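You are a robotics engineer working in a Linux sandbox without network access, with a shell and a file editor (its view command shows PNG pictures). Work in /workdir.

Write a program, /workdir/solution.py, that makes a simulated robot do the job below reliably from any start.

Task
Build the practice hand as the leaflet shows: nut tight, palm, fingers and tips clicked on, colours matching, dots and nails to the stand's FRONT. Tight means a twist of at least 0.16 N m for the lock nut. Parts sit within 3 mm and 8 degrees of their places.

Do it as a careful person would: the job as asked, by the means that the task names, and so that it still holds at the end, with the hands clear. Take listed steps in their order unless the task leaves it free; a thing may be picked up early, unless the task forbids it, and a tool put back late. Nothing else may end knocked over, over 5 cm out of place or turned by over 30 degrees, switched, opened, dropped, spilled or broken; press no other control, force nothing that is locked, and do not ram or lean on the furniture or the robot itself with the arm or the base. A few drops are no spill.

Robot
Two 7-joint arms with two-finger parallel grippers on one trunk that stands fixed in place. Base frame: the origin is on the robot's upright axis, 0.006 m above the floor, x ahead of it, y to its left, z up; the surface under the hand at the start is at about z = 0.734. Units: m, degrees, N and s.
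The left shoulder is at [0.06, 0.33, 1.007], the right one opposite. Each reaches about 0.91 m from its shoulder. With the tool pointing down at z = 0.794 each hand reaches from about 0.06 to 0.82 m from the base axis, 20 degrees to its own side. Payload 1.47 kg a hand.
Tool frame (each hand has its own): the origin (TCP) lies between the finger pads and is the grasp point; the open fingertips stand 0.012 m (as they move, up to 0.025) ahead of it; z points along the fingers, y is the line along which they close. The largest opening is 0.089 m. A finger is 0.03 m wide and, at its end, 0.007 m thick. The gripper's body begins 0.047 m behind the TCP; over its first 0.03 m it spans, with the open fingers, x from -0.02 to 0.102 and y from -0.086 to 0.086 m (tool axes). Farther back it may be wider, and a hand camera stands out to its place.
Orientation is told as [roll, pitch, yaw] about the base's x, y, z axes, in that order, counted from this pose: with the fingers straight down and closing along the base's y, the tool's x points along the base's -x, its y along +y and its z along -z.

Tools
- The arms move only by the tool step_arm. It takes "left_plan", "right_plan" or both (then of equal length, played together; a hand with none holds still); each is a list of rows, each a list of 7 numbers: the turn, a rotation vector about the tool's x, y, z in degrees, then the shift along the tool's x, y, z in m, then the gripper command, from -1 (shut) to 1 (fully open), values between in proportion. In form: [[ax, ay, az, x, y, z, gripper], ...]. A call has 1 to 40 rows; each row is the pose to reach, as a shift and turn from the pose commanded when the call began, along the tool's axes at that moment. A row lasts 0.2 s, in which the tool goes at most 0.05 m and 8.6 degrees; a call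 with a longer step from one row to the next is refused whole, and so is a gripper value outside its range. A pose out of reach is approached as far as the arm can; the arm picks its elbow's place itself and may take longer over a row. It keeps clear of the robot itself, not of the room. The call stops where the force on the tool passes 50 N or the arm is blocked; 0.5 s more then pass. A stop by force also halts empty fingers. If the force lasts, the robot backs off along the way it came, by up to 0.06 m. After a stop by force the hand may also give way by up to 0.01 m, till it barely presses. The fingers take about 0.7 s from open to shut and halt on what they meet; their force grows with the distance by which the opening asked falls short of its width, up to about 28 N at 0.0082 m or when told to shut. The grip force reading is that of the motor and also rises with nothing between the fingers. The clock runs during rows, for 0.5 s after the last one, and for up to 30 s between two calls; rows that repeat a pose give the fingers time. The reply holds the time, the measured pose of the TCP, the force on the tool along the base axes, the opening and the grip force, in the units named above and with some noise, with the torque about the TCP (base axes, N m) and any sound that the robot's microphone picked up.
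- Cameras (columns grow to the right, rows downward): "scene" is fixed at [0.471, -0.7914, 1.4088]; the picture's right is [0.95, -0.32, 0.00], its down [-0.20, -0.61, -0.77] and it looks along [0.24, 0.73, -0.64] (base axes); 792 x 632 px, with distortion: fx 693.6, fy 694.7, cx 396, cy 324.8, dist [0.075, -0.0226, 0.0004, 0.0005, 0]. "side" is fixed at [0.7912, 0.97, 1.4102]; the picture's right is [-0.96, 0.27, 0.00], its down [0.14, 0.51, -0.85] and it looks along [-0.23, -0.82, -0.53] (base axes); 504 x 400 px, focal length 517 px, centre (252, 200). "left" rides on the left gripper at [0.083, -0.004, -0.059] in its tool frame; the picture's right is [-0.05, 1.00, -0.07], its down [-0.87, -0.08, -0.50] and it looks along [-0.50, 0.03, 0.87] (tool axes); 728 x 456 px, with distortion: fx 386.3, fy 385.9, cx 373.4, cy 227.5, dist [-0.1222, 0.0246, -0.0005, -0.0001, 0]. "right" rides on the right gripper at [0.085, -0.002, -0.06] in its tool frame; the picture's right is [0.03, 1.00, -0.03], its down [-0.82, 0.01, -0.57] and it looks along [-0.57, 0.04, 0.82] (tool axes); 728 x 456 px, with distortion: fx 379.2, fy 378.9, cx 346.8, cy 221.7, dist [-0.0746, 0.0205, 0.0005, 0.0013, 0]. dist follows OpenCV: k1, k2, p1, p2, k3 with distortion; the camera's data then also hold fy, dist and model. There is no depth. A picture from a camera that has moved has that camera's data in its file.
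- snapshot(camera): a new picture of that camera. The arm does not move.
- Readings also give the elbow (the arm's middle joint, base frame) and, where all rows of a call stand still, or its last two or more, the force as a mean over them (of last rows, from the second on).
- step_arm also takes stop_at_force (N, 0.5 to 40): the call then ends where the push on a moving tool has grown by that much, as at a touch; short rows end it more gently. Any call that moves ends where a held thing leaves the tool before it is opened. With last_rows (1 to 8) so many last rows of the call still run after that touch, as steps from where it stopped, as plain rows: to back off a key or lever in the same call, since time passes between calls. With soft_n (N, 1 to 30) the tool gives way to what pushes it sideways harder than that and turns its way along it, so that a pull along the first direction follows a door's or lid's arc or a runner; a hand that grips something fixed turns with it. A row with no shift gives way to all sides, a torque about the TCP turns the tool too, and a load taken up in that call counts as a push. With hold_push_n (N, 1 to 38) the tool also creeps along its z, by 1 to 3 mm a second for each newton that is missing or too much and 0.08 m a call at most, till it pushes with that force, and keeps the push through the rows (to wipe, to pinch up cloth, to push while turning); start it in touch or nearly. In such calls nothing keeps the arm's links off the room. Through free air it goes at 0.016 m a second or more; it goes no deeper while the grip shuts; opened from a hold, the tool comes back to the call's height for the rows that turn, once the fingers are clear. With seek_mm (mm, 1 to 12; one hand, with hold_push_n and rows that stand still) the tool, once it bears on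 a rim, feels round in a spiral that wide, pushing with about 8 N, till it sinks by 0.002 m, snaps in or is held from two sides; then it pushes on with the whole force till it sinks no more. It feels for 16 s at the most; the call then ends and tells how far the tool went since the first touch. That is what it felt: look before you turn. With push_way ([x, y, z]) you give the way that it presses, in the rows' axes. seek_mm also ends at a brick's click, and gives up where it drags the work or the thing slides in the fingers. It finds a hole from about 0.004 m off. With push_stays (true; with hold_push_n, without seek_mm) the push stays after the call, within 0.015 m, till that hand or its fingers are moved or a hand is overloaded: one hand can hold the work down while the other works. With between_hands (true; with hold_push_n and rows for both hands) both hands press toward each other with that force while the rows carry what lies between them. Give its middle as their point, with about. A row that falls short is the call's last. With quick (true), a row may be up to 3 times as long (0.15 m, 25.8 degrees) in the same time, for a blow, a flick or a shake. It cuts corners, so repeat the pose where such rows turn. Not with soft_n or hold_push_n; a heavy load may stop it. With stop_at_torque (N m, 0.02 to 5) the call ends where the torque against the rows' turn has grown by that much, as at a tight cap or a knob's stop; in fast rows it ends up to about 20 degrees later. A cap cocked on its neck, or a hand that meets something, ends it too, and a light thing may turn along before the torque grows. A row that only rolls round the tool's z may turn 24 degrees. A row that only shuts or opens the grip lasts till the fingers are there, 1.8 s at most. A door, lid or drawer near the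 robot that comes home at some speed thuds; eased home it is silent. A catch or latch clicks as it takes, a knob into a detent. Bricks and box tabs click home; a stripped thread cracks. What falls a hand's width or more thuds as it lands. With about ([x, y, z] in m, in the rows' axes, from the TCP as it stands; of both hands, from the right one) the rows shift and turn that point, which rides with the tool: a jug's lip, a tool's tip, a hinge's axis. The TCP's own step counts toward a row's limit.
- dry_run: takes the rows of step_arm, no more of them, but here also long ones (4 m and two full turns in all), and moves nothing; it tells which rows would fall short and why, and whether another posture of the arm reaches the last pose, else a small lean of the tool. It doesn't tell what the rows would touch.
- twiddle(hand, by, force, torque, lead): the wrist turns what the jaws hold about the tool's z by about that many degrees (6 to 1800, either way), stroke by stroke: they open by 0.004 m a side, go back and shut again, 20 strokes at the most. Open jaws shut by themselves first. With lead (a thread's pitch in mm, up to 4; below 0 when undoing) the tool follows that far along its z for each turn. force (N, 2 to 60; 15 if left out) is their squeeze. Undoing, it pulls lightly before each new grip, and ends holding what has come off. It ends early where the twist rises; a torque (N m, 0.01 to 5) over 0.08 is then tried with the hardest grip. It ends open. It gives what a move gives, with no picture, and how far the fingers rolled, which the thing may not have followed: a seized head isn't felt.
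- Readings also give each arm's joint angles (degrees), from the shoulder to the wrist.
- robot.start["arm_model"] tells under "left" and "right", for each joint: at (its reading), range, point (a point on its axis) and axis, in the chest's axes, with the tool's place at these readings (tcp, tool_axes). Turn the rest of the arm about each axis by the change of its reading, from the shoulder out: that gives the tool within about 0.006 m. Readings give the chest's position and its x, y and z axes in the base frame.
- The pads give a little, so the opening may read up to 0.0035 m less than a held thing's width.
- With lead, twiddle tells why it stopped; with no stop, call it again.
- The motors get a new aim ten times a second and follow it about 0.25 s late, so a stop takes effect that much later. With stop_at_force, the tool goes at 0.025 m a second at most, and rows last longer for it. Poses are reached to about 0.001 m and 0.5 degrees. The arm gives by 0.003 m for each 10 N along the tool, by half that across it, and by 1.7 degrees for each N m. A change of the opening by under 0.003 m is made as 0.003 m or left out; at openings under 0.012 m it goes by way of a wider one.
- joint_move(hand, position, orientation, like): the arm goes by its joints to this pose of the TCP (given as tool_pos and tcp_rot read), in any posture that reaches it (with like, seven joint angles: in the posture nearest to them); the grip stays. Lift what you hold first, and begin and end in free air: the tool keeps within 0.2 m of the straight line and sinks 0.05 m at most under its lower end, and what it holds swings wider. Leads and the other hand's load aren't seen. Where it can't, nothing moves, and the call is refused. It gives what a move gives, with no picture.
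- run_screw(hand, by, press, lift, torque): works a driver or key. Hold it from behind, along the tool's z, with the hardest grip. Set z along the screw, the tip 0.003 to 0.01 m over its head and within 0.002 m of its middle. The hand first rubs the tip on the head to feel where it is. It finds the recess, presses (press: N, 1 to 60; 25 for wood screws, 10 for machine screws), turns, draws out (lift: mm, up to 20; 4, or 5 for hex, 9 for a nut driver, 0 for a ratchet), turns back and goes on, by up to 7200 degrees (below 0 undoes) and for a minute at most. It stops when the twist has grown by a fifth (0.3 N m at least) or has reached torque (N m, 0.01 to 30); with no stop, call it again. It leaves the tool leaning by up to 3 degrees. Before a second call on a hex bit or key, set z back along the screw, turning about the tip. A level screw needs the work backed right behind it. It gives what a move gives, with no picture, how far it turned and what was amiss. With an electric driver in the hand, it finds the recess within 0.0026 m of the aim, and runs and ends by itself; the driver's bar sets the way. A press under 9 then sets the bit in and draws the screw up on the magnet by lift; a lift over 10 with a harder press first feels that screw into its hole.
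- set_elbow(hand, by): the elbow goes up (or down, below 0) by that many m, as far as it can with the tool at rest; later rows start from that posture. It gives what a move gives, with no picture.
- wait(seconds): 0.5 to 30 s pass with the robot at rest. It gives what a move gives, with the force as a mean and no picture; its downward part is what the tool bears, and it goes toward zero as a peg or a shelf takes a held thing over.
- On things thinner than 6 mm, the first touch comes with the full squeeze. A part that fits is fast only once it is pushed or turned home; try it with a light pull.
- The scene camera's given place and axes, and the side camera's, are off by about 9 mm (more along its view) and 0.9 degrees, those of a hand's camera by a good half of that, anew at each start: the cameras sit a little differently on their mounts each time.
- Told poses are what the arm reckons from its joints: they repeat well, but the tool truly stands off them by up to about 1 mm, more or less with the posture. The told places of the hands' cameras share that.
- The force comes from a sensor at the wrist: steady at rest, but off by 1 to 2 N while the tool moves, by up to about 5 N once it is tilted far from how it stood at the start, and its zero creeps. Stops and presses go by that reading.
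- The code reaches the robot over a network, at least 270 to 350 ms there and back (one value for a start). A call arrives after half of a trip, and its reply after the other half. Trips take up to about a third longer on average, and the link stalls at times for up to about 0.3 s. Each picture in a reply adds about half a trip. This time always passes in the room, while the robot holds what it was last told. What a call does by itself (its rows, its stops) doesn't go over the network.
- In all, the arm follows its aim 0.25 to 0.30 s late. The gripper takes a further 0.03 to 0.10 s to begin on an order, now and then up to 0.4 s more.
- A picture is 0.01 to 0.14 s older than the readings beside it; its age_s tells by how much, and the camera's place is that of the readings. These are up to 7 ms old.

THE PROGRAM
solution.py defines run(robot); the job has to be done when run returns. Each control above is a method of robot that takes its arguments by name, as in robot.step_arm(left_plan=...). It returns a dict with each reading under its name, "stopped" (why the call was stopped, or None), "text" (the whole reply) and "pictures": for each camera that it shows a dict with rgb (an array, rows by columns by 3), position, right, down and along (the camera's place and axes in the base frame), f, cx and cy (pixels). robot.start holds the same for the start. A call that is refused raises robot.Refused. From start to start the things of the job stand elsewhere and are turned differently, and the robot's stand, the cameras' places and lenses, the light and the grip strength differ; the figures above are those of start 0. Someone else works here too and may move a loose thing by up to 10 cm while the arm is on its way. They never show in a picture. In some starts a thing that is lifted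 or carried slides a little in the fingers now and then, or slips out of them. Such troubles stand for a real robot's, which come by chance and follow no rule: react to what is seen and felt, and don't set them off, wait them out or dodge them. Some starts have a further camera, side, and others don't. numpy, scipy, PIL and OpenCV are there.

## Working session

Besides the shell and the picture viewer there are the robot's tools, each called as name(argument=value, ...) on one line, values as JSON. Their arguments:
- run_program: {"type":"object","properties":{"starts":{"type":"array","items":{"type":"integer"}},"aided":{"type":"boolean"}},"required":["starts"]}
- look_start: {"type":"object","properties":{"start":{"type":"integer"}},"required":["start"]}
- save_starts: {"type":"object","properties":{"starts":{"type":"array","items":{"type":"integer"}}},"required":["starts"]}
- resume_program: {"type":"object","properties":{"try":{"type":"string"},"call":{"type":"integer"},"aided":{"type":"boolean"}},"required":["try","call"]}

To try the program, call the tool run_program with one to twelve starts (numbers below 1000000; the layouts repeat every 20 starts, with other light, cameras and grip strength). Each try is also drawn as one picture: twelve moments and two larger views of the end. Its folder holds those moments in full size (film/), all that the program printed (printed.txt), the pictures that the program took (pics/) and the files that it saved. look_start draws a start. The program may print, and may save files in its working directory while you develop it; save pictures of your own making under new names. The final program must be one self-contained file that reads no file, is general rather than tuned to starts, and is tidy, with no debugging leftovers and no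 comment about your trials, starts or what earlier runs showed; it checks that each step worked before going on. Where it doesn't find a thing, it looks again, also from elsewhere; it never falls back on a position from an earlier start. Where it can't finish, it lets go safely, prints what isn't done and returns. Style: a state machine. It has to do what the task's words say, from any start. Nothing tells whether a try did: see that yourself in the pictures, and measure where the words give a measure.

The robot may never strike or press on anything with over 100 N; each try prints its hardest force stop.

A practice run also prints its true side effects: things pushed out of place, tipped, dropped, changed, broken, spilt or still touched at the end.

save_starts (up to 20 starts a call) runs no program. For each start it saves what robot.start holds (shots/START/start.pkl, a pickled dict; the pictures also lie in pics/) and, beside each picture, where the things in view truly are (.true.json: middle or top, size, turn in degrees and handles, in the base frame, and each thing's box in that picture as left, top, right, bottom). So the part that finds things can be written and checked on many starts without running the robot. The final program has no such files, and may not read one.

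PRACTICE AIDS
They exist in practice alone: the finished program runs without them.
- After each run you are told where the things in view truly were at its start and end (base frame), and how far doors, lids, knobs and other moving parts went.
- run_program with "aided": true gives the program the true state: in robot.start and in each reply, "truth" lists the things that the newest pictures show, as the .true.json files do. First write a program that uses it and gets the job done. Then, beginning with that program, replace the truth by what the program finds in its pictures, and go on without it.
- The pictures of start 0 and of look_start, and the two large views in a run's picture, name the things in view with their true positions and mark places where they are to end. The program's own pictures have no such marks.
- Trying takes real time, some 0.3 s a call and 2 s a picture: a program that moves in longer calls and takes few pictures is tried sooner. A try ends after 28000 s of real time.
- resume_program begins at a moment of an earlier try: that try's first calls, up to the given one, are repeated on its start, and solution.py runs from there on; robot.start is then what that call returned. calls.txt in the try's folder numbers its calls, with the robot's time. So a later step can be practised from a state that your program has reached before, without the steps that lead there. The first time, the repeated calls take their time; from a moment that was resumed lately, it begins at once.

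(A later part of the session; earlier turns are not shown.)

run_program(starts=[402,403,408,409,410,411,413,414,416,417,400,401], aided=true)

```text
start 402: the program ran to its end; ended at 2379 s after 1260 calls; force stops 0; side effects: none; picture: runs/029_start402/film.png
truly, at the start (base frame, m): wrist collar middle [0.623, 0.362, 0.754], turned -85.0 degrees; wrist sleeve middle [0.827, 0.026, 0.773], turned 8.0 degrees; lock nut middle [0.581, 0.464, 0.753], turned 24.0 degrees; practice palm middle [0.75, 0.026, 0.798], turned -85.0 degrees; practice thumb middle [0.786, 0.394, 0.757], turned -55.0 degrees; practice index finger middle [0.678, 0.54, 0.756], turned 104.0 degrees; practice middle finger middle [0.705, 0.321, 0.779], turned 19.0 degrees; practice ring finger middle [0.683, 0.484, 0.776], turned -153.0 degrees; practice little finger middle [0.686, 0.363, 0.769], turned -24.0 degrees; red nail fingertip middle [0.694, 0.018, 0.757], turned 79.0 degrees; pink nail fingertip middle [0.695, -0.127, 0.755], turned 168.0 degrees; purple nail fingertip middle [0.558, 0.107, 0.756], turned 50.0 degrees; teal nail fingertip middle [0.661, -0.049, 0.755], turned -61.0 degrees; yellow nail fingertip middle [0.655, 0.02, 0.754], turned 98.0 degrees; practice hand stand middle [0.674, 0.194, 0.801], turned -85.0 degrees; practice hand board middle [0.684, 0.194, 0.747], turned -85.0 degrees
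truly, at the end (base frame, m): wrist collar middle [0.674, 0.193, 0.774], turned -46.0 degrees; wrist sleeve middle [0.674, 0.194, 0.799], turned 35.0 degrees; lock nut middle [0.674, 0.193, 0.831], turned -69.0 degrees; practice palm middle [0.675, 0.18, 0.891], turned -85.0 degrees; practice thumb middle [0.679, 0.133, 0.903], turned -87.0 degrees; practice index finger middle [0.676, 0.159, 0.957], turned -85.0 degrees; practice middle finger middle [0.675, 0.182, 0.962], turned -86.0 degrees; practice ring finger middle [0.673, 0.205, 0.959], turned -86.0 degrees; practice little finger middle [0.671, 0.228, 0.951], turned -87.0 degrees; red nail fingertip middle [0.678, 0.133, 0.931], turned -86.0 degrees; pink nail fingertip middle [0.676, 0.159, 0.993], turned -86.0 degrees; purple nail fingertip middle [0.674, 0.182, 1.001], turned -86.0 degrees; teal nail fingertip middle [0.672, 0.205, 0.995], turned -85.0 degrees; yellow nail fingertip middle [0.67, 0.228, 0.98], turned -86.0 degrees; guest towel middle [0.674, -0.389, 0.76], its own corners [[0.625, -0.345, 0.742], [0.69, -0.402, 0.745], [0.761, -0.481, 0.745], [0.715, -0.279, 0.745]], 35% lying open; practice hand stand middle [0.674, 0.193, 0.801], turned -85.0 degrees
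put_on: the thumb finger can't be lined up in this grip
The practice hand is built.

start 403: the program ran to its end; ended at 2790 s after 1519 calls; force stops 0; side effects: none; picture: runs/029_start403/film.png
truly, at the start (base frame, m): wrist collar middle [0.523, 0.268, 0.745], turned -135.0 degrees; wrist sleeve middle [0.712, -0.279, 0.768], turned -12.0 degrees; lock nut middle [0.603, 0.334, 0.748], turned 132.0 degrees; practice palm middle [0.765, -0.107, 0.793], turned -86.0 degrees; practice thumb middle [0.682, 0.325, 0.752], turned 31.0 degrees; practice index finger middle [0.703, 0.384, 0.769], turned -57.0 degrees; practice middle finger middle [0.723, 0.188, 0.774], turned 128.0 degrees; practice ring finger middle [0.714, 0.339, 0.771], turned -62.0 degrees; practice little finger middle [0.711, 0.226, 0.763], turned -58.0 degrees; red nail fingertip middle [0.553, -0.149, 0.743], turned -89.0 degrees; pink nail fingertip middle [0.744, -0.32, 0.75], turned 113.0 degrees; purple nail fingertip middle [0.588, -0.085, 0.75], turned 165.0 degrees; teal nail fingertip middle [0.606, -0.343, 0.747], turned -149.0 degrees; yellow nail fingertip middle [0.843, -0.081, 0.749], turned 85.0 degrees; staff t-shirt middle [0.672, 0.61, 0.784], its own corners (two of the hem, then the upper outer ends) [[0.708, 0.712, 0.74], [0.692, 0.679, 0.739], [0.625, 0.704, 0.769], [0.64, 0.705, 0.742]], the middle of its top edge [0.654, 0.55, 0.816], 12% lying open; wash tub middle [0.666, 0.607, 0.774], turned 4.0 degrees
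truly, at the end (base frame, m): wrist collar middle [0.692, 0.062, 0.769], turned -47.0 degrees; wrist sleeve middle [0.692, 0.063, 0.794], turned 21.0 degrees; lock nut middle [0.693, 0.062, 0.826], turned -2.0 degrees; practice palm middle [0.693, 0.049, 0.885], turned -86.0 degrees; practice thumb middle [0.697, 0.002, 0.898], turned -86.0 degrees; practice index finger middle [0.695, 0.028, 0.952], turned -87.0 degrees; practice middle finger middle [0.693, 0.051, 0.956], turned -86.0 degrees; practice ring finger middle [0.692, 0.074, 0.953], turned -87.0 degrees; practice little finger middle [0.69, 0.097, 0.946], turned -87.0 degrees; red nail fingertip middle [0.696, 0.002, 0.925], turned -86.0 degrees; pink nail fingertip middle [0.694, 0.028, 0.987], turned -86.0 degrees; purple nail fingertip middle [0.693, 0.051, 0.996], turned -84.0 degrees; teal nail fingertip middle [0.691, 0.074, 0.991], turned -87.0 degrees; yellow nail fingertip middle [0.69, 0.097, 0.975], turned -85.0 degrees; guest towel middle [0.679, -0.52, 0.755], its own corners [[0.631, -0.475, 0.737], [0.695, -0.534, 0.74], [0.764, -0.614, 0.74], [0.723, -0.411, 0.739]], 35% lying open; staff t-shirt middle [0.672, 0.61, 0.784], its own corners (two of the hem, then the upper outer ends) [[0.708, 0.712, 0.74], [0.692, 0.679, 0.739], [0.625, 0.704, 0.769], [0.64, 0.705, 0.742]], the middle of its top edge [0.654, 0.55, 0.816], 12% lying open
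put_on: the collar slipped out of the jaws
pick: the collar is no longer where it was
put_on: the ring tip doesn't go on
The practice hand is built.

start 408: the program ran to its end; ended at 2416 s after 1341 calls; force stops 0; side effects: none; picture: runs/029_start408/film.png
truly, at the start (base frame, m): wrist collar middle [0.628, 0.309, 0.764], turned -75.0 degrees; wrist sleeve middle [0.725, -0.216, 0.783], turned -177.0 degrees; lock nut middle [0.58, 0.377, 0.763], turned 125.0 degrees; practice palm middle [0.713, -0.032, 0.773], turned -12.0 degrees; practice thumb middle [0.739, 0.33, 0.767], turned 106.0 degrees; practice index finger middle [0.674, 0.446, 0.784], turned 49.0 degrees; practice middle finger middle [0.708, 0.258, 0.765], turned -86.0 degrees; practice ring finger middle [0.687, 0.403, 0.786], turned 69.0 degrees; practice little finger middle [0.698, 0.293, 0.778], turned -59.0 degrees; red nail fingertip middle [0.679, -0.156, 0.766], turned 19.0 degrees; pink nail fingertip middle [0.587, -0.083, 0.765], turned -40.0 degrees; purple nail fingertip middle [0.559, 0.04, 0.765], turned -114.0 degrees; teal nail fingertip middle [0.841, -0.071, 0.765], turned 158.0 degrees; yellow nail fingertip middle [0.706, -0.272, 0.76], turned -74.0 degrees
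truly, at the end (base frame, m): wrist collar middle [0.672, 0.124, 0.784], turned -6.0 degrees; wrist sleeve middle [0.672, 0.123, 0.809], turned -149.0 degrees; lock nut middle [0.672, 0.124, 0.841], turned 38.0 degrees; practice palm middle [0.673, 0.11, 0.9], turned -86.0 degrees; practice thumb middle [0.676, 0.063, 0.913], turned -86.0 degrees; practice index finger middle [0.675, 0.089, 0.967], turned -87.0 degrees; practice middle finger middle [0.673, 0.112, 0.971], turned -86.0 degrees; practice ring finger middle [0.672, 0.135, 0.968], turned -85.0 degrees; practice little finger middle [0.67, 0.158, 0.961], turned -84.0 degrees; red nail fingertip middle [0.676, 0.063, 0.94], turned -89.0 degrees; pink nail fingertip middle [0.674, 0.089, 1.002], turned -83.0 degrees; purple nail fingertip middle [0.673, 0.112, 1.011], turned -87.0 degrees; teal nail fingertip middle [0.671, 0.135, 1.005], turned -84.0 degrees; yellow nail fingertip middle [0.67, 0.158, 0.99], turned -86.0 degrees; guest towel middle [0.678, -0.458, 0.769], its own corners [[0.63, -0.414, 0.751], [0.695, -0.47, 0.755], [0.767, -0.549, 0.754], [0.719, -0.347, 0.754]], 35% lying open; staff t-shirt middle [0.637, 0.672, 0.798], its own corners (two of the hem, then the upper outer ends) [[0.67, 0.775, 0.754], [0.654, 0.741, 0.754], [0.587, 0.765, 0.784], [0.602, 0.766, 0.756]], the middle of its top edge [0.621, 0.612, 0.831], 12% lying open
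The practice hand is built.

start 409: the program ran to its end; ended at 2310 s after 1284 calls; force stops 0; side effects: none; picture: runs/029_start409/film.png
truly, at the start (base frame, m): wrist collar middle [0.825, 0.132, 0.756], turned -3.0 degrees; wrist sleeve middle [0.6, -0.093, 0.775], turned 42.0 degrees; lock nut middle [0.603, 0.425, 0.755], turned -85.0 degrees; practice palm middle [0.773, -0.011, 0.8], turned -102.0 degrees; practice thumb middle [0.59, 0.138, 0.759], turned -140.0 degrees; practice index finger middle [0.716, 0.461, 0.757], turned -78.0 degrees; practice middle finger middle [0.726, 0.28, 0.781], turned -7.0 degrees; practice ring finger middle [0.738, 0.41, 0.757], turned -93.0 degrees; practice little finger middle [0.741, 0.348, 0.756], turned 112.0 degrees; red nail fingertip middle [0.648, -0.149, 0.758], turned 138.0 degrees; pink nail fingertip middle [0.6, -0.039, 0.757], turned 37.0 degrees; purple nail fingertip middle [0.603, 0.017, 0.757], turned 127.0 degrees; teal nail fingertip middle [0.656, -0.26, 0.749], turned 13.0 degrees; yellow nail fingertip middle [0.715, -0.036, 0.756], turned 124.0 degrees; staff t-shirt middle [0.671, 0.703, 0.79], its own corners (two of the hem, then the upper outer ends) [[0.706, 0.806, 0.746], [0.69, 0.772, 0.746], [0.623, 0.796, 0.776], [0.638, 0.798, 0.749]], the middle of its top edge [0.655, 0.643, 0.823], 12% lying open; wash tub middle [0.665, 0.699, 0.781], turned 5.0 degrees
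truly, at the end (base frame, m): wrist collar middle [0.704, 0.156, 0.776], turned 33.0 degrees; wrist sleeve middle [0.703, 0.155, 0.801], turned 80.0 degrees; lock nut middle [0.703, 0.155, 0.833], turned -167.0 degrees; practice palm middle [0.704, 0.142, 0.892], turned -85.0 degrees; practice thumb middle [0.709, 0.095, 0.905], turned -84.0 degrees; practice index finger middle [0.706, 0.121, 0.959], turned -85.0 degrees; practice middle finger middle [0.704, 0.144, 0.963], turned -86.0 degrees; practice ring finger middle [0.702, 0.167, 0.96], turned -84.0 degrees; practice little finger middle [0.7, 0.19, 0.953], turned -87.0 degrees; red nail fingertip middle [0.708, 0.095, 0.933], turned -87.0 degrees; pink nail fingertip middle [0.706, 0.121, 0.994], turned -81.0 degrees; purple nail fingertip middle [0.704, 0.144, 1.003], turned -85.0 degrees; teal nail fingertip middle [0.701, 0.167, 0.997], turned -83.0 degrees; yellow nail fingertip middle [0.7, 0.19, 0.982], turned -84.0 degrees; guest towel middle [0.699, -0.427, 0.762], its own corners [[0.651, -0.383, 0.743], [0.716, -0.44, 0.747], [0.787, -0.519, 0.746], [0.742, -0.317, 0.746]], 35% lying open
The practice hand is built.

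start 410: the program ran to its end; ended at 2364 s after 1216 calls; force stops 0; side effects: none; picture: runs/029_start410/film.png
truly, at the start (base frame, m): wrist collar middle [0.574, 0.066, 0.75], turned -43.0 degrees; wrist sleeve middle [0.529, -0.137, 0.765], turned -139.0 degrees; lock nut middle [0.637, 0.325, 0.749], turned 75.0 degrees; practice palm middle [0.766, -0.149, 0.76], turned 100.0 degrees; practice thumb middle [0.793, 0.217, 0.753], turned 153.0 degrees; practice index finger middle [0.746, 0.385, 0.771], turned 20.0 degrees; practice middle finger middle [0.718, 0.152, 0.775], turned -6.0 degrees; practice ring finger middle [0.744, 0.327, 0.772], turned -140.0 degrees; practice little finger middle [0.722, 0.228, 0.765], turned 140.0 degrees; red nail fingertip middle [0.7, -0.226, 0.753], turned -175.0 degrees; pink nail fingertip middle [0.696, -0.299, 0.751], turned -121.0 degrees; purple nail fingertip middle [0.725, -0.043, 0.751], turned 6.0 degrees; teal nail fingertip middle [0.567, -0.347, 0.748], turned -165.0 degrees; yellow nail fingertip middle [0.632, -0.224, 0.75], turned 86.0 degrees; staff t-shirt middle [0.712, 0.599, 0.785], its own corners (two of the hem, then the upper outer ends) [[0.756, 0.698, 0.741], [0.737, 0.666, 0.741], [0.673, 0.697, 0.77], [0.688, 0.696, 0.743]], the middle of its top edge [0.689, 0.541, 0.818], 12% lying open; wash tub middle [0.706, 0.596, 0.775], turned -1.0 degrees
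truly, at the end (base frame, m): wrist collar middle [0.687, 0.05, 0.77], turned -55.0 degrees; wrist sleeve middle [0.687, 0.051, 0.795], turned -107.0 degrees; lock nut middle [0.687, 0.051, 0.827], turned -57.0 degrees; practice palm middle [0.687, 0.037, 0.887], turned -91.0 degrees; practice thumb middle [0.686, -0.01, 0.899], turned -87.0 degrees; practice index finger middle [0.686, 0.016, 0.953], turned -92.0 degrees; practice middle finger middle [0.687, 0.039, 0.958], turned -91.0 degrees; practice ring finger middle [0.687, 0.062, 0.955], turned -92.0 degrees; practice little finger middle [0.687, 0.085, 0.947], turned -91.0 degrees; red nail fingertip middle [0.685, -0.01, 0.926], turned -91.0 degrees; pink nail fingertip middle [0.686, 0.016, 0.989], turned -90.0 degrees; purple nail fingertip middle [0.686, 0.039, 0.997], turned -91.0 degrees; teal nail fingertip middle [0.686, 0.062, 0.991], turned -95.0 degrees; yellow nail fingertip middle [0.687, 0.085, 0.977], turned -90.0 degrees; guest towel middle [0.624, -0.528, 0.756], its own corners [[0.58, -0.48, 0.738], [0.639, -0.543, 0.741], [0.701, -0.629, 0.741], [0.677, -0.423, 0.74]], 35% lying open
The practice hand is built.

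start 411: the program ran to its end; ended at 2465 s after 1312 calls; force stops 0; side effects: none; picture: runs/029_start411/film.png
truly, at the start (base frame, m): wrist collar middle [0.846, 0.173, 0.75], turned 61.0 degrees; wrist sleeve middle [0.685, -0.352, 0.764], turned 135.0 degrees; lock nut middle [0.661, 0.335, 0.749], turned 103.0 degrees; practice palm middle [0.745, -0.114, 0.794], turned -93.0 degrees; practice thumb middle [0.821, 0.108, 0.753], turned 160.0 degrees; practice index finger middle [0.755, 0.39, 0.77], turned -111.0 degrees; practice middle finger middle [0.753, 0.169, 0.775], turned -143.0 degrees; practice ring finger middle [0.762, 0.312, 0.751], turned -134.0 degrees; practice little finger middle [0.749, 0.238, 0.764], turned -89.0 degrees; red nail fingertip middle [0.563, -0.149, 0.752], turned 153.0 degrees; pink nail fingertip middle [0.531, -0.31, 0.746], turned 58.0 degrees; purple nail fingertip middle [0.581, -0.026, 0.751], turned -151.0 degrees; teal nail fingertip middle [0.582, -0.314, 0.75], turned -39.0 degrees; yellow nail fingertip middle [0.675, -0.22, 0.749], turned -148.0 degrees; staff t-shirt middle [0.744, 0.61, 0.784], its own corners (two of the hem, then the upper outer ends) [[0.793, 0.706, 0.74], [0.772, 0.675, 0.74], [0.71, 0.709, 0.769], [0.725, 0.708, 0.742]], the middle of its top edge [0.719, 0.552, 0.817], 12% lying open; wash tub middle [0.738, 0.607, 0.775], turned -3.0 degrees
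truly, at the end (base frame, m): wrist collar middle [0.695, 0.063, 0.77], turned 81.0 degrees; wrist sleeve middle [0.695, 0.063, 0.795], turned -156.0 degrees; lock nut middle [0.695, 0.063, 0.827], turned -31.0 degrees; practice palm middle [0.694, 0.05, 0.886], turned -94.0 degrees; practice thumb middle [0.691, 0.002, 0.898], turned -95.0 degrees; practice index finger middle [0.693, 0.029, 0.952], turned -95.0 degrees; practice middle finger middle [0.694, 0.052, 0.957], turned -94.0 degrees; practice ring finger middle [0.696, 0.075, 0.954], turned -92.0 degrees; practice little finger middle [0.698, 0.098, 0.946], turned -93.0 degrees; red nail fingertip middle [0.69, 0.003, 0.926], turned -94.0 degrees; pink nail fingertip middle [0.692, 0.029, 0.988], turned -93.0 degrees; purple nail fingertip middle [0.694, 0.052, 0.997], turned -96.0 degrees; teal nail fingertip middle [0.695, 0.075, 0.99], turned -94.0 degrees; yellow nail fingertip middle [0.697, 0.098, 0.976], turned -94.0 degrees; guest towel middle [0.608, -0.513, 0.755], its own corners [[0.567, -0.462, 0.737], [0.623, -0.528, 0.741], [0.681, -0.617, 0.74], [0.666, -0.41, 0.74]], 35% lying open
The practice hand is built.

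start 413: the program ran to its end; ended at 2513 s after 1373 calls; force stops 0; side effects: none; picture: runs/029_start413/film.png
truly, at the start (base frame, m): wrist collar middle [0.553, 0.237, 0.753], turned -178.0 degrees; wrist sleeve middle [0.592, -0.065, 0.772], turned 110.0 degrees; lock nut middle [0.605, 0.42, 0.752], turned -136.0 degrees; practice palm middle [0.75, -0.036, 0.797], turned -88.0 degrees; practice thumb middle [0.802, 0.306, 0.756], turned -5.0 degrees; practice index finger middle [0.708, 0.467, 0.773], turned -1.0 degrees; practice middle finger middle [0.718, 0.247, 0.778], turned 108.0 degrees; practice ring finger middle [0.711, 0.412, 0.775], turned -61.0 degrees; practice little finger middle [0.698, 0.282, 0.753], turned 83.0 degrees; red nail fingertip middle [0.648, -0.292, 0.746], turned 124.0 degrees; pink nail fingertip middle [0.836, -0.034, 0.754], turned 10.0 degrees; purple nail fingertip middle [0.571, 0.009, 0.754], turned 24.0 degrees; teal nail fingertip middle [0.692, -0.152, 0.753], turned 129.0 degrees; yellow nail fingertip middle [0.757, -0.241, 0.752], turned -105.0 degrees; staff t-shirt middle [0.675, 0.684, 0.787], its own corners (two of the hem, then the upper outer ends) [[0.714, 0.785, 0.743], [0.697, 0.752, 0.743], [0.631, 0.779, 0.772], [0.646, 0.779, 0.745]], the middle of its top edge [0.656, 0.624, 0.82], 12% lying open; wash tub middle [0.669, 0.68, 0.778], turned 2.0 degrees
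truly, at the end (base frame, m): wrist collar middle [0.681, 0.135, 0.773], turned -69.0 degrees; wrist sleeve middle [0.681, 0.135, 0.798], turned 142.0 degrees; lock nut middle [0.682, 0.135, 0.83], turned 139.0 degrees; practice palm middle [0.682, 0.122, 0.889], turned -89.0 degrees; practice thumb middle [0.682, 0.074, 0.901], turned -89.0 degrees; practice index finger middle [0.682, 0.101, 0.955], turned -90.0 degrees; practice middle finger middle [0.682, 0.124, 0.96], turned -89.0 degrees; practice ring finger middle [0.682, 0.147, 0.957], turned -90.0 degrees; practice little finger middle [0.681, 0.17, 0.949], turned -91.0 degrees; red nail fingertip middle [0.682, 0.074, 0.929], turned -90.0 degrees; pink nail fingertip middle [0.682, 0.101, 0.991], turned -89.0 degrees; purple nail fingertip middle [0.681, 0.124, 1.0], turned -90.0 degrees; teal nail fingertip middle [0.681, 0.147, 0.994], turned -89.0 degrees; yellow nail fingertip middle [0.681, 0.17, 0.979], turned -89.0 degrees; guest towel middle [0.654, -0.447, 0.758], its own corners [[0.608, -0.401, 0.74], [0.67, -0.46, 0.744], [0.737, -0.543, 0.743], [0.701, -0.338, 0.743]], 35% lying open
pick: the nut is no longer where it was
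The practice hand is built.

start 414: the program ran to its end; ended at 2820 s after 1473 calls; force stops 0; side effects: none; picture: runs/029_start414/film.png
truly, at the start (base frame, m): wrist collar middle [0.554, 0.291, 0.751], turned 134.0 degrees; wrist sleeve middle [0.557, -0.143, 0.762], turned 9.0 degrees; lock nut middle [0.609, 0.408, 0.75], turned -57.0 degrees; practice palm middle [0.763, -0.012, 0.795], turned -85.0 degrees; practice thumb middle [0.758, 0.453, 0.754], turned -89.0 degrees; practice index finger middle [0.702, 0.489, 0.772], turned -106.0 degrees; practice middle finger middle [0.719, 0.296, 0.753], turned 95.0 degrees; practice ring finger middle [0.708, 0.446, 0.773], turned 7.0 degrees; practice little finger middle [0.727, 0.329, 0.766], turned -6.0 degrees; red nail fingertip middle [0.607, -0.106, 0.754], turned -75.0 degrees; pink nail fingertip middle [0.742, -0.208, 0.752], turned -128.0 degrees; purple nail fingertip middle [0.696, 0.054, 0.753], turned 103.0 degrees; teal nail fingertip middle [0.812, -0.023, 0.752], turned -104.0 degrees; yellow nail fingertip middle [0.605, -0.014, 0.751], turned -62.0 degrees; staff t-shirt middle [0.661, 0.705, 0.786], its own corners (two of the hem, then the upper outer ends) [[0.695, 0.807, 0.742], [0.679, 0.773, 0.742], [0.613, 0.798, 0.771], [0.627, 0.799, 0.744]], the middle of its top edge [0.644, 0.644, 0.819], 12% lying open
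truly, at the end (base frame, m): wrist collar middle [0.69, 0.156, 0.771], turned -110.0 degrees; wrist sleeve middle [0.69, 0.155, 0.796], turned 46.0 degrees; lock nut middle [0.69, 0.156, 0.828], turned 179.0 degrees; practice palm middle [0.692, 0.142, 0.888], turned -84.0 degrees; practice thumb middle [0.697, 0.095, 0.9], turned -83.0 degrees; practice index finger middle [0.694, 0.121, 0.954], turned -84.0 degrees; practice middle finger middle [0.691, 0.144, 0.959], turned -85.0 degrees; practice ring finger middle [0.689, 0.167, 0.956], turned -84.0 degrees; practice little finger middle [0.686, 0.19, 0.948], turned -83.0 degrees; red nail fingertip middle [0.696, 0.095, 0.928], turned -83.0 degrees; pink nail fingertip middle [0.693, 0.121, 0.989], turned -83.0 degrees; purple nail fingertip middle [0.691, 0.144, 0.998], turned -81.0 degrees; teal nail fingertip middle [0.688, 0.167, 0.992], turned -83.0 degrees; yellow nail fingertip middle [0.686, 0.19, 0.977], turned -84.0 degrees; guest towel middle [0.683, -0.426, 0.757], its own corners [[0.635, -0.382, 0.739], [0.7, -0.439, 0.742], [0.77, -0.519, 0.742], [0.726, -0.316, 0.742]], 35% lying open
pick: the thumb finger is no longer where it was
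pick: the thumb finger is no longer where it was
pick: the thumb finger is no longer where it was
pick: the thumb finger is no longer where it was
pick: the thumb finger is no longer where it was
pick: the thumb finger is no longer where it was
pick: the jaws missed the ring tip
The practice hand is built.

start 416: the program ran to its end; ended at 4490 s after 2572 calls; force stops 0; side effects: none; picture: runs/029_start416/film.png
truly, at the start (base frame, m): wrist collar middle [0.58, 0.204, 0.747], turned 162.0 degrees; wrist sleeve middle [0.586, -0.057, 0.762], turned -124.0 degrees; lock nut middle [0.648, 0.402, 0.75], turned 12.0 degrees; practice palm middle [0.804, -0.033, 0.795], turned -80.0 degrees; practice thumb middle [0.582, 0.342, 0.746], turned 66.0 degrees; practice index finger middle [0.761, 0.469, 0.771], turned -1.0 degrees; practice middle finger middle [0.77, 0.25, 0.776], turned 178.0 degrees; practice ring finger middle [0.762, 0.428, 0.773], turned 41.0 degrees; practice little finger middle [0.768, 0.305, 0.765], turned 118.0 degrees; red nail fingertip middle [0.74, -0.179, 0.753], turned 9.0 degrees; pink nail fingertip middle [0.578, -0.124, 0.744], turned 34.0 degrees; purple nail fingertip middle [0.613, 0.068, 0.752], turned -156.0 degrees; teal nail fingertip middle [0.846, -0.066, 0.751], turned -176.0 degrees; yellow nail fingertip middle [0.749, -0.222, 0.75], turned -146.0 degrees; practice hand stand middle [0.734, 0.138, 0.798], turned -88.0 degrees; practice hand board middle [0.744, 0.139, 0.743], turned -88.0 degrees
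truly, at the end (base frame, m): wrist collar middle [0.736, 0.138, 0.771], turned -133.0 degrees; wrist sleeve middle [0.735, 0.138, 0.796], turned -96.0 degrees; lock nut middle [0.735, 0.138, 0.828], turned -84.0 degrees; practice palm middle [0.735, 0.124, 0.887], turned -91.0 degrees; practice thumb middle [0.734, 0.077, 0.899], turned -90.0 degrees; practice index finger middle [0.735, 0.103, 0.953], turned -90.0 degrees; practice middle finger middle [0.735, 0.126, 0.958], turned -92.0 degrees; practice ring finger middle [0.735, 0.149, 0.955], turned -92.0 degrees; practice little finger middle [0.736, 0.172, 0.947], turned -89.0 degrees; red nail fingertip middle [0.731, 0.07, 0.93], turned -86.0 degrees; pink nail fingertip middle [0.578, -0.124, 0.744], turned 34.0 degrees; purple nail fingertip middle [0.612, 0.069, 0.752], turned -156.0 degrees; teal nail fingertip middle [0.845, -0.065, 0.751], turned -176.0 degrees; yellow nail fingertip middle [0.748, -0.221, 0.75], turned -146.0 degrees; guest towel middle [0.704, -0.444, 0.756], its own corners [[0.658, -0.397, 0.738], [0.72, -0.457, 0.742], [0.787, -0.54, 0.741], [0.751, -0.335, 0.741]], 35% lying open
put_on: the index finger can't be lined up in this grip
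check: the thumb tip is not on its seat
locate: the thumb tip is not where it seemed to be
locate: the thumb tip is not where it seemed to be
locate: the thumb tip is not where it seemed to be
locate: the thumb tip is not where it seemed to be
Not done: thumb tip, index tip, middle tip, ring tip, little tip

start 417: the program ran to its end; ended at 2326 s after 1264 calls; force stops 0; side effects: none; picture: runs/029_start417/film.png
truly, at the start (base frame, m): wrist collar middle [0.587, 0.327, 0.752], turned -48.0 degrees; wrist sleeve middle [0.607, -0.118, 0.771], turned -77.0 degrees; lock nut middle [0.614, 0.421, 0.751], turned 70.0 degrees; practice palm middle [0.737, -0.012, 0.762], turned 170.0 degrees; practice thumb middle [0.792, 0.308, 0.755], turned -14.0 degrees; practice index finger middle [0.729, 0.485, 0.773], turned 122.0 degrees; practice middle finger middle [0.737, 0.278, 0.777], turned 6.0 degrees; practice ring finger middle [0.711, 0.429, 0.774], turned 101.0 degrees; practice little finger middle [0.706, 0.346, 0.753], turned -83.0 degrees; red nail fingertip middle [0.737, -0.306, 0.746], turned -143.0 degrees; pink nail fingertip middle [0.711, -0.183, 0.753], turned 156.0 degrees; purple nail fingertip middle [0.597, 0.038, 0.753], turned -48.0 degrees; teal nail fingertip middle [0.668, -0.109, 0.753], turned 87.0 degrees; yellow nail fingertip middle [0.554, -0.077, 0.744], turned 180.0 degrees
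truly, at the end (base frame, m): wrist collar middle [0.701, 0.151, 0.772], turned 29.0 degrees; wrist sleeve middle [0.701, 0.151, 0.797], turned -45.0 degrees; lock nut middle [0.701, 0.151, 0.829], turned -17.0 degrees; practice palm middle [0.702, 0.137, 0.888], turned -86.0 degrees; practice thumb middle [0.705, 0.09, 0.901], turned -84.0 degrees; practice index finger middle [0.703, 0.116, 0.955], turned -84.0 degrees; practice middle finger middle [0.702, 0.139, 0.96], turned -86.0 degrees; practice ring finger middle [0.7, 0.162, 0.957], turned -84.0 degrees; practice little finger middle [0.699, 0.185, 0.949], turned -83.0 degrees; red nail fingertip middle [0.705, 0.09, 0.928], turned -89.0 degrees; pink nail fingertip middle [0.703, 0.116, 0.99], turned -81.0 degrees; purple nail fingertip middle [0.701, 0.139, 1.0], turned -86.0 degrees; teal nail fingertip middle [0.7, 0.162, 0.993], turned -86.0 degrees; yellow nail fingertip middle [0.698, 0.185, 0.978], turned -85.0 degrees; guest towel middle [0.689, -0.432, 0.757], its own corners [[0.641, -0.387, 0.74], [0.705, -0.445, 0.743], [0.775, -0.525, 0.742], [0.733, -0.323, 0.741]], 35% lying open
pick: the little finger is no longer where it was
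The practice hand is built.

start 400: the program ran to its end; ended at 2427 s after 1283 calls; force stops 0; side effects: none; picture: runs/029_start400/film.png
truly, at the start (base frame, m): wrist collar middle [0.56, 0.197, 0.746], turned -127.0 degrees; wrist sleeve middle [0.517, -0.298, 0.764], turned 105.0 degrees; lock nut middle [0.652, 0.278, 0.748], turned 5.0 degrees; practice palm middle [0.743, -0.163, 0.793], turned -94.0 degrees; practice thumb middle [0.787, 0.272, 0.752], turned -136.0 degrees; practice index finger middle [0.758, 0.341, 0.769], turned 104.0 degrees; practice middle finger middle [0.755, 0.12, 0.774], turned -98.0 degrees; practice ring finger middle [0.754, 0.286, 0.771], turned 0.0 degrees; practice little finger middle [0.746, 0.203, 0.749], turned 82.0 degrees; red nail fingertip middle [0.669, -0.256, 0.751], turned 2.0 degrees; pink nail fingertip middle [0.57, -0.179, 0.75], turned 153.0 degrees; purple nail fingertip middle [0.56, -0.105, 0.75], turned -41.0 degrees; teal nail fingertip middle [0.699, -0.319, 0.75], turned 20.0 degrees; yellow nail fingertip middle [0.71, -0.444, 0.741], turned 75.0 degrees; staff t-shirt middle [0.749, 0.561, 0.784], its own corners (two of the hem, then the upper outer ends) [[0.799, 0.657, 0.74], [0.778, 0.626, 0.739], [0.716, 0.66, 0.769], [0.731, 0.659, 0.742]], the middle of its top edge [0.724, 0.504, 0.816], 12% lying open; wash tub middle [0.743, 0.558, 0.774], turned -4.0 degrees
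truly, at the end (base frame, m): wrist collar middle [0.695, 0.015, 0.769], turned -22.0 degrees; wrist sleeve middle [0.694, 0.016, 0.794], turned 2.0 degrees; lock nut middle [0.695, 0.015, 0.826], turned -137.0 degrees; practice palm middle [0.693, 0.002, 0.885], turned -99.0 degrees; practice thumb middle [0.686, -0.045, 0.898], turned -97.0 degrees; practice index finger middle [0.69, -0.019, 0.952], turned -100.0 degrees; practice middle finger middle [0.693, 0.004, 0.956], turned -99.0 degrees; practice ring finger middle [0.696, 0.027, 0.953], turned -99.0 degrees; practice little finger middle [0.7, 0.049, 0.946], turned -98.0 degrees; red nail fingertip middle [0.685, -0.045, 0.925], turned -98.0 degrees; pink nail fingertip middle [0.689, -0.019, 0.988], turned -98.0 degrees; purple nail fingertip middle [0.692, 0.004, 0.997], turned -96.0 degrees; teal nail fingertip middle [0.696, 0.027, 0.99], turned -100.0 degrees; yellow nail fingertip middle [0.699, 0.049, 0.975], turned -96.0 degrees; guest towel middle [0.602, -0.56, 0.755], its own corners [[0.561, -0.509, 0.737], [0.616, -0.576, 0.74], [0.673, -0.665, 0.739], [0.661, -0.458, 0.739]], 35% lying open
The practice hand is built.

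start 401: the program ran to its end; ended at 2743 s after 1513 calls; force stops 0; side effects: none; picture: runs/029_start401/film.png
truly, at the start (base frame, m): wrist collar middle [0.605, 0.308, 0.762], turned -22.0 degrees; wrist sleeve middle [0.578, -0.123, 0.781], turned -1.0 degrees; lock nut middle [0.657, 0.379, 0.761], turned -134.0 degrees; practice palm middle [0.726, -0.055, 0.773], turned 26.0 degrees; practice thumb middle [0.697, 0.31, 0.765], turned -163.0 degrees; practice index finger middle [0.771, 0.422, 0.783], turned 84.0 degrees; practice middle finger middle [0.767, 0.2, 0.787], turned 113.0 degrees; practice ring finger middle [0.773, 0.39, 0.784], turned 138.0 degrees; practice little finger middle [0.776, 0.272, 0.777], turned -129.0 degrees; red nail fingertip middle [0.586, -0.316, 0.757], turned 26.0 degrees; pink nail fingertip middle [0.599, -0.244, 0.763], turned -49.0 degrees; purple nail fingertip middle [0.586, 0.052, 0.763], turned 122.0 degrees; teal nail fingertip middle [0.552, -0.314, 0.755], turned -178.0 degrees; yellow nail fingertip middle [0.675, -0.317, 0.754], turned -152.0 degrees; guest towel middle [0.592, -0.465, 0.768], its own corners [[0.553, -0.412, 0.75], [0.606, -0.481, 0.753], [0.659, -0.572, 0.753], [0.654, -0.365, 0.752]], 35% lying open; practice hand stand middle [0.707, 0.106, 0.809], turned -96.0 degrees
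truly, at the end (base frame, m): wrist collar middle [0.704, 0.107, 0.782], turned -81.0 degrees; wrist sleeve middle [0.704, 0.107, 0.807], turned 21.0 degrees; lock nut middle [0.705, 0.107, 0.839], turned 94.0 degrees; practice palm middle [0.703, 0.093, 0.899], turned -96.0 degrees; practice thumb middle [0.698, 0.046, 0.911], turned -96.0 degrees; practice index finger middle [0.701, 0.072, 0.965], turned -96.0 degrees; practice middle finger middle [0.703, 0.095, 0.97], turned -97.0 degrees; practice ring finger middle [0.706, 0.118, 0.967], turned -96.0 degrees; practice little finger middle [0.708, 0.141, 0.959], turned -95.0 degrees; red nail fingertip middle [0.698, 0.046, 0.939], turned -92.0 degrees; pink nail fingertip middle [0.7, 0.072, 1.0], turned -98.0 degrees; purple nail fingertip middle [0.703, 0.095, 1.009], turned -100.0 degrees; teal nail fingertip middle [0.705, 0.118, 1.004], turned -92.0 degrees; yellow nail fingertip middle [0.708, 0.141, 0.989], turned -92.0 degrees; guest towel middle [0.592, -0.465, 0.768], its own corners [[0.553, -0.412, 0.75], [0.606, -0.481, 0.753], [0.659, -0.572, 0.753], [0.654, -0.365, 0.752]], 35% lying open
hand_over: the palm slipped out of the jaws
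put_on: the little tip doesn't go on
The practice hand is built.
```

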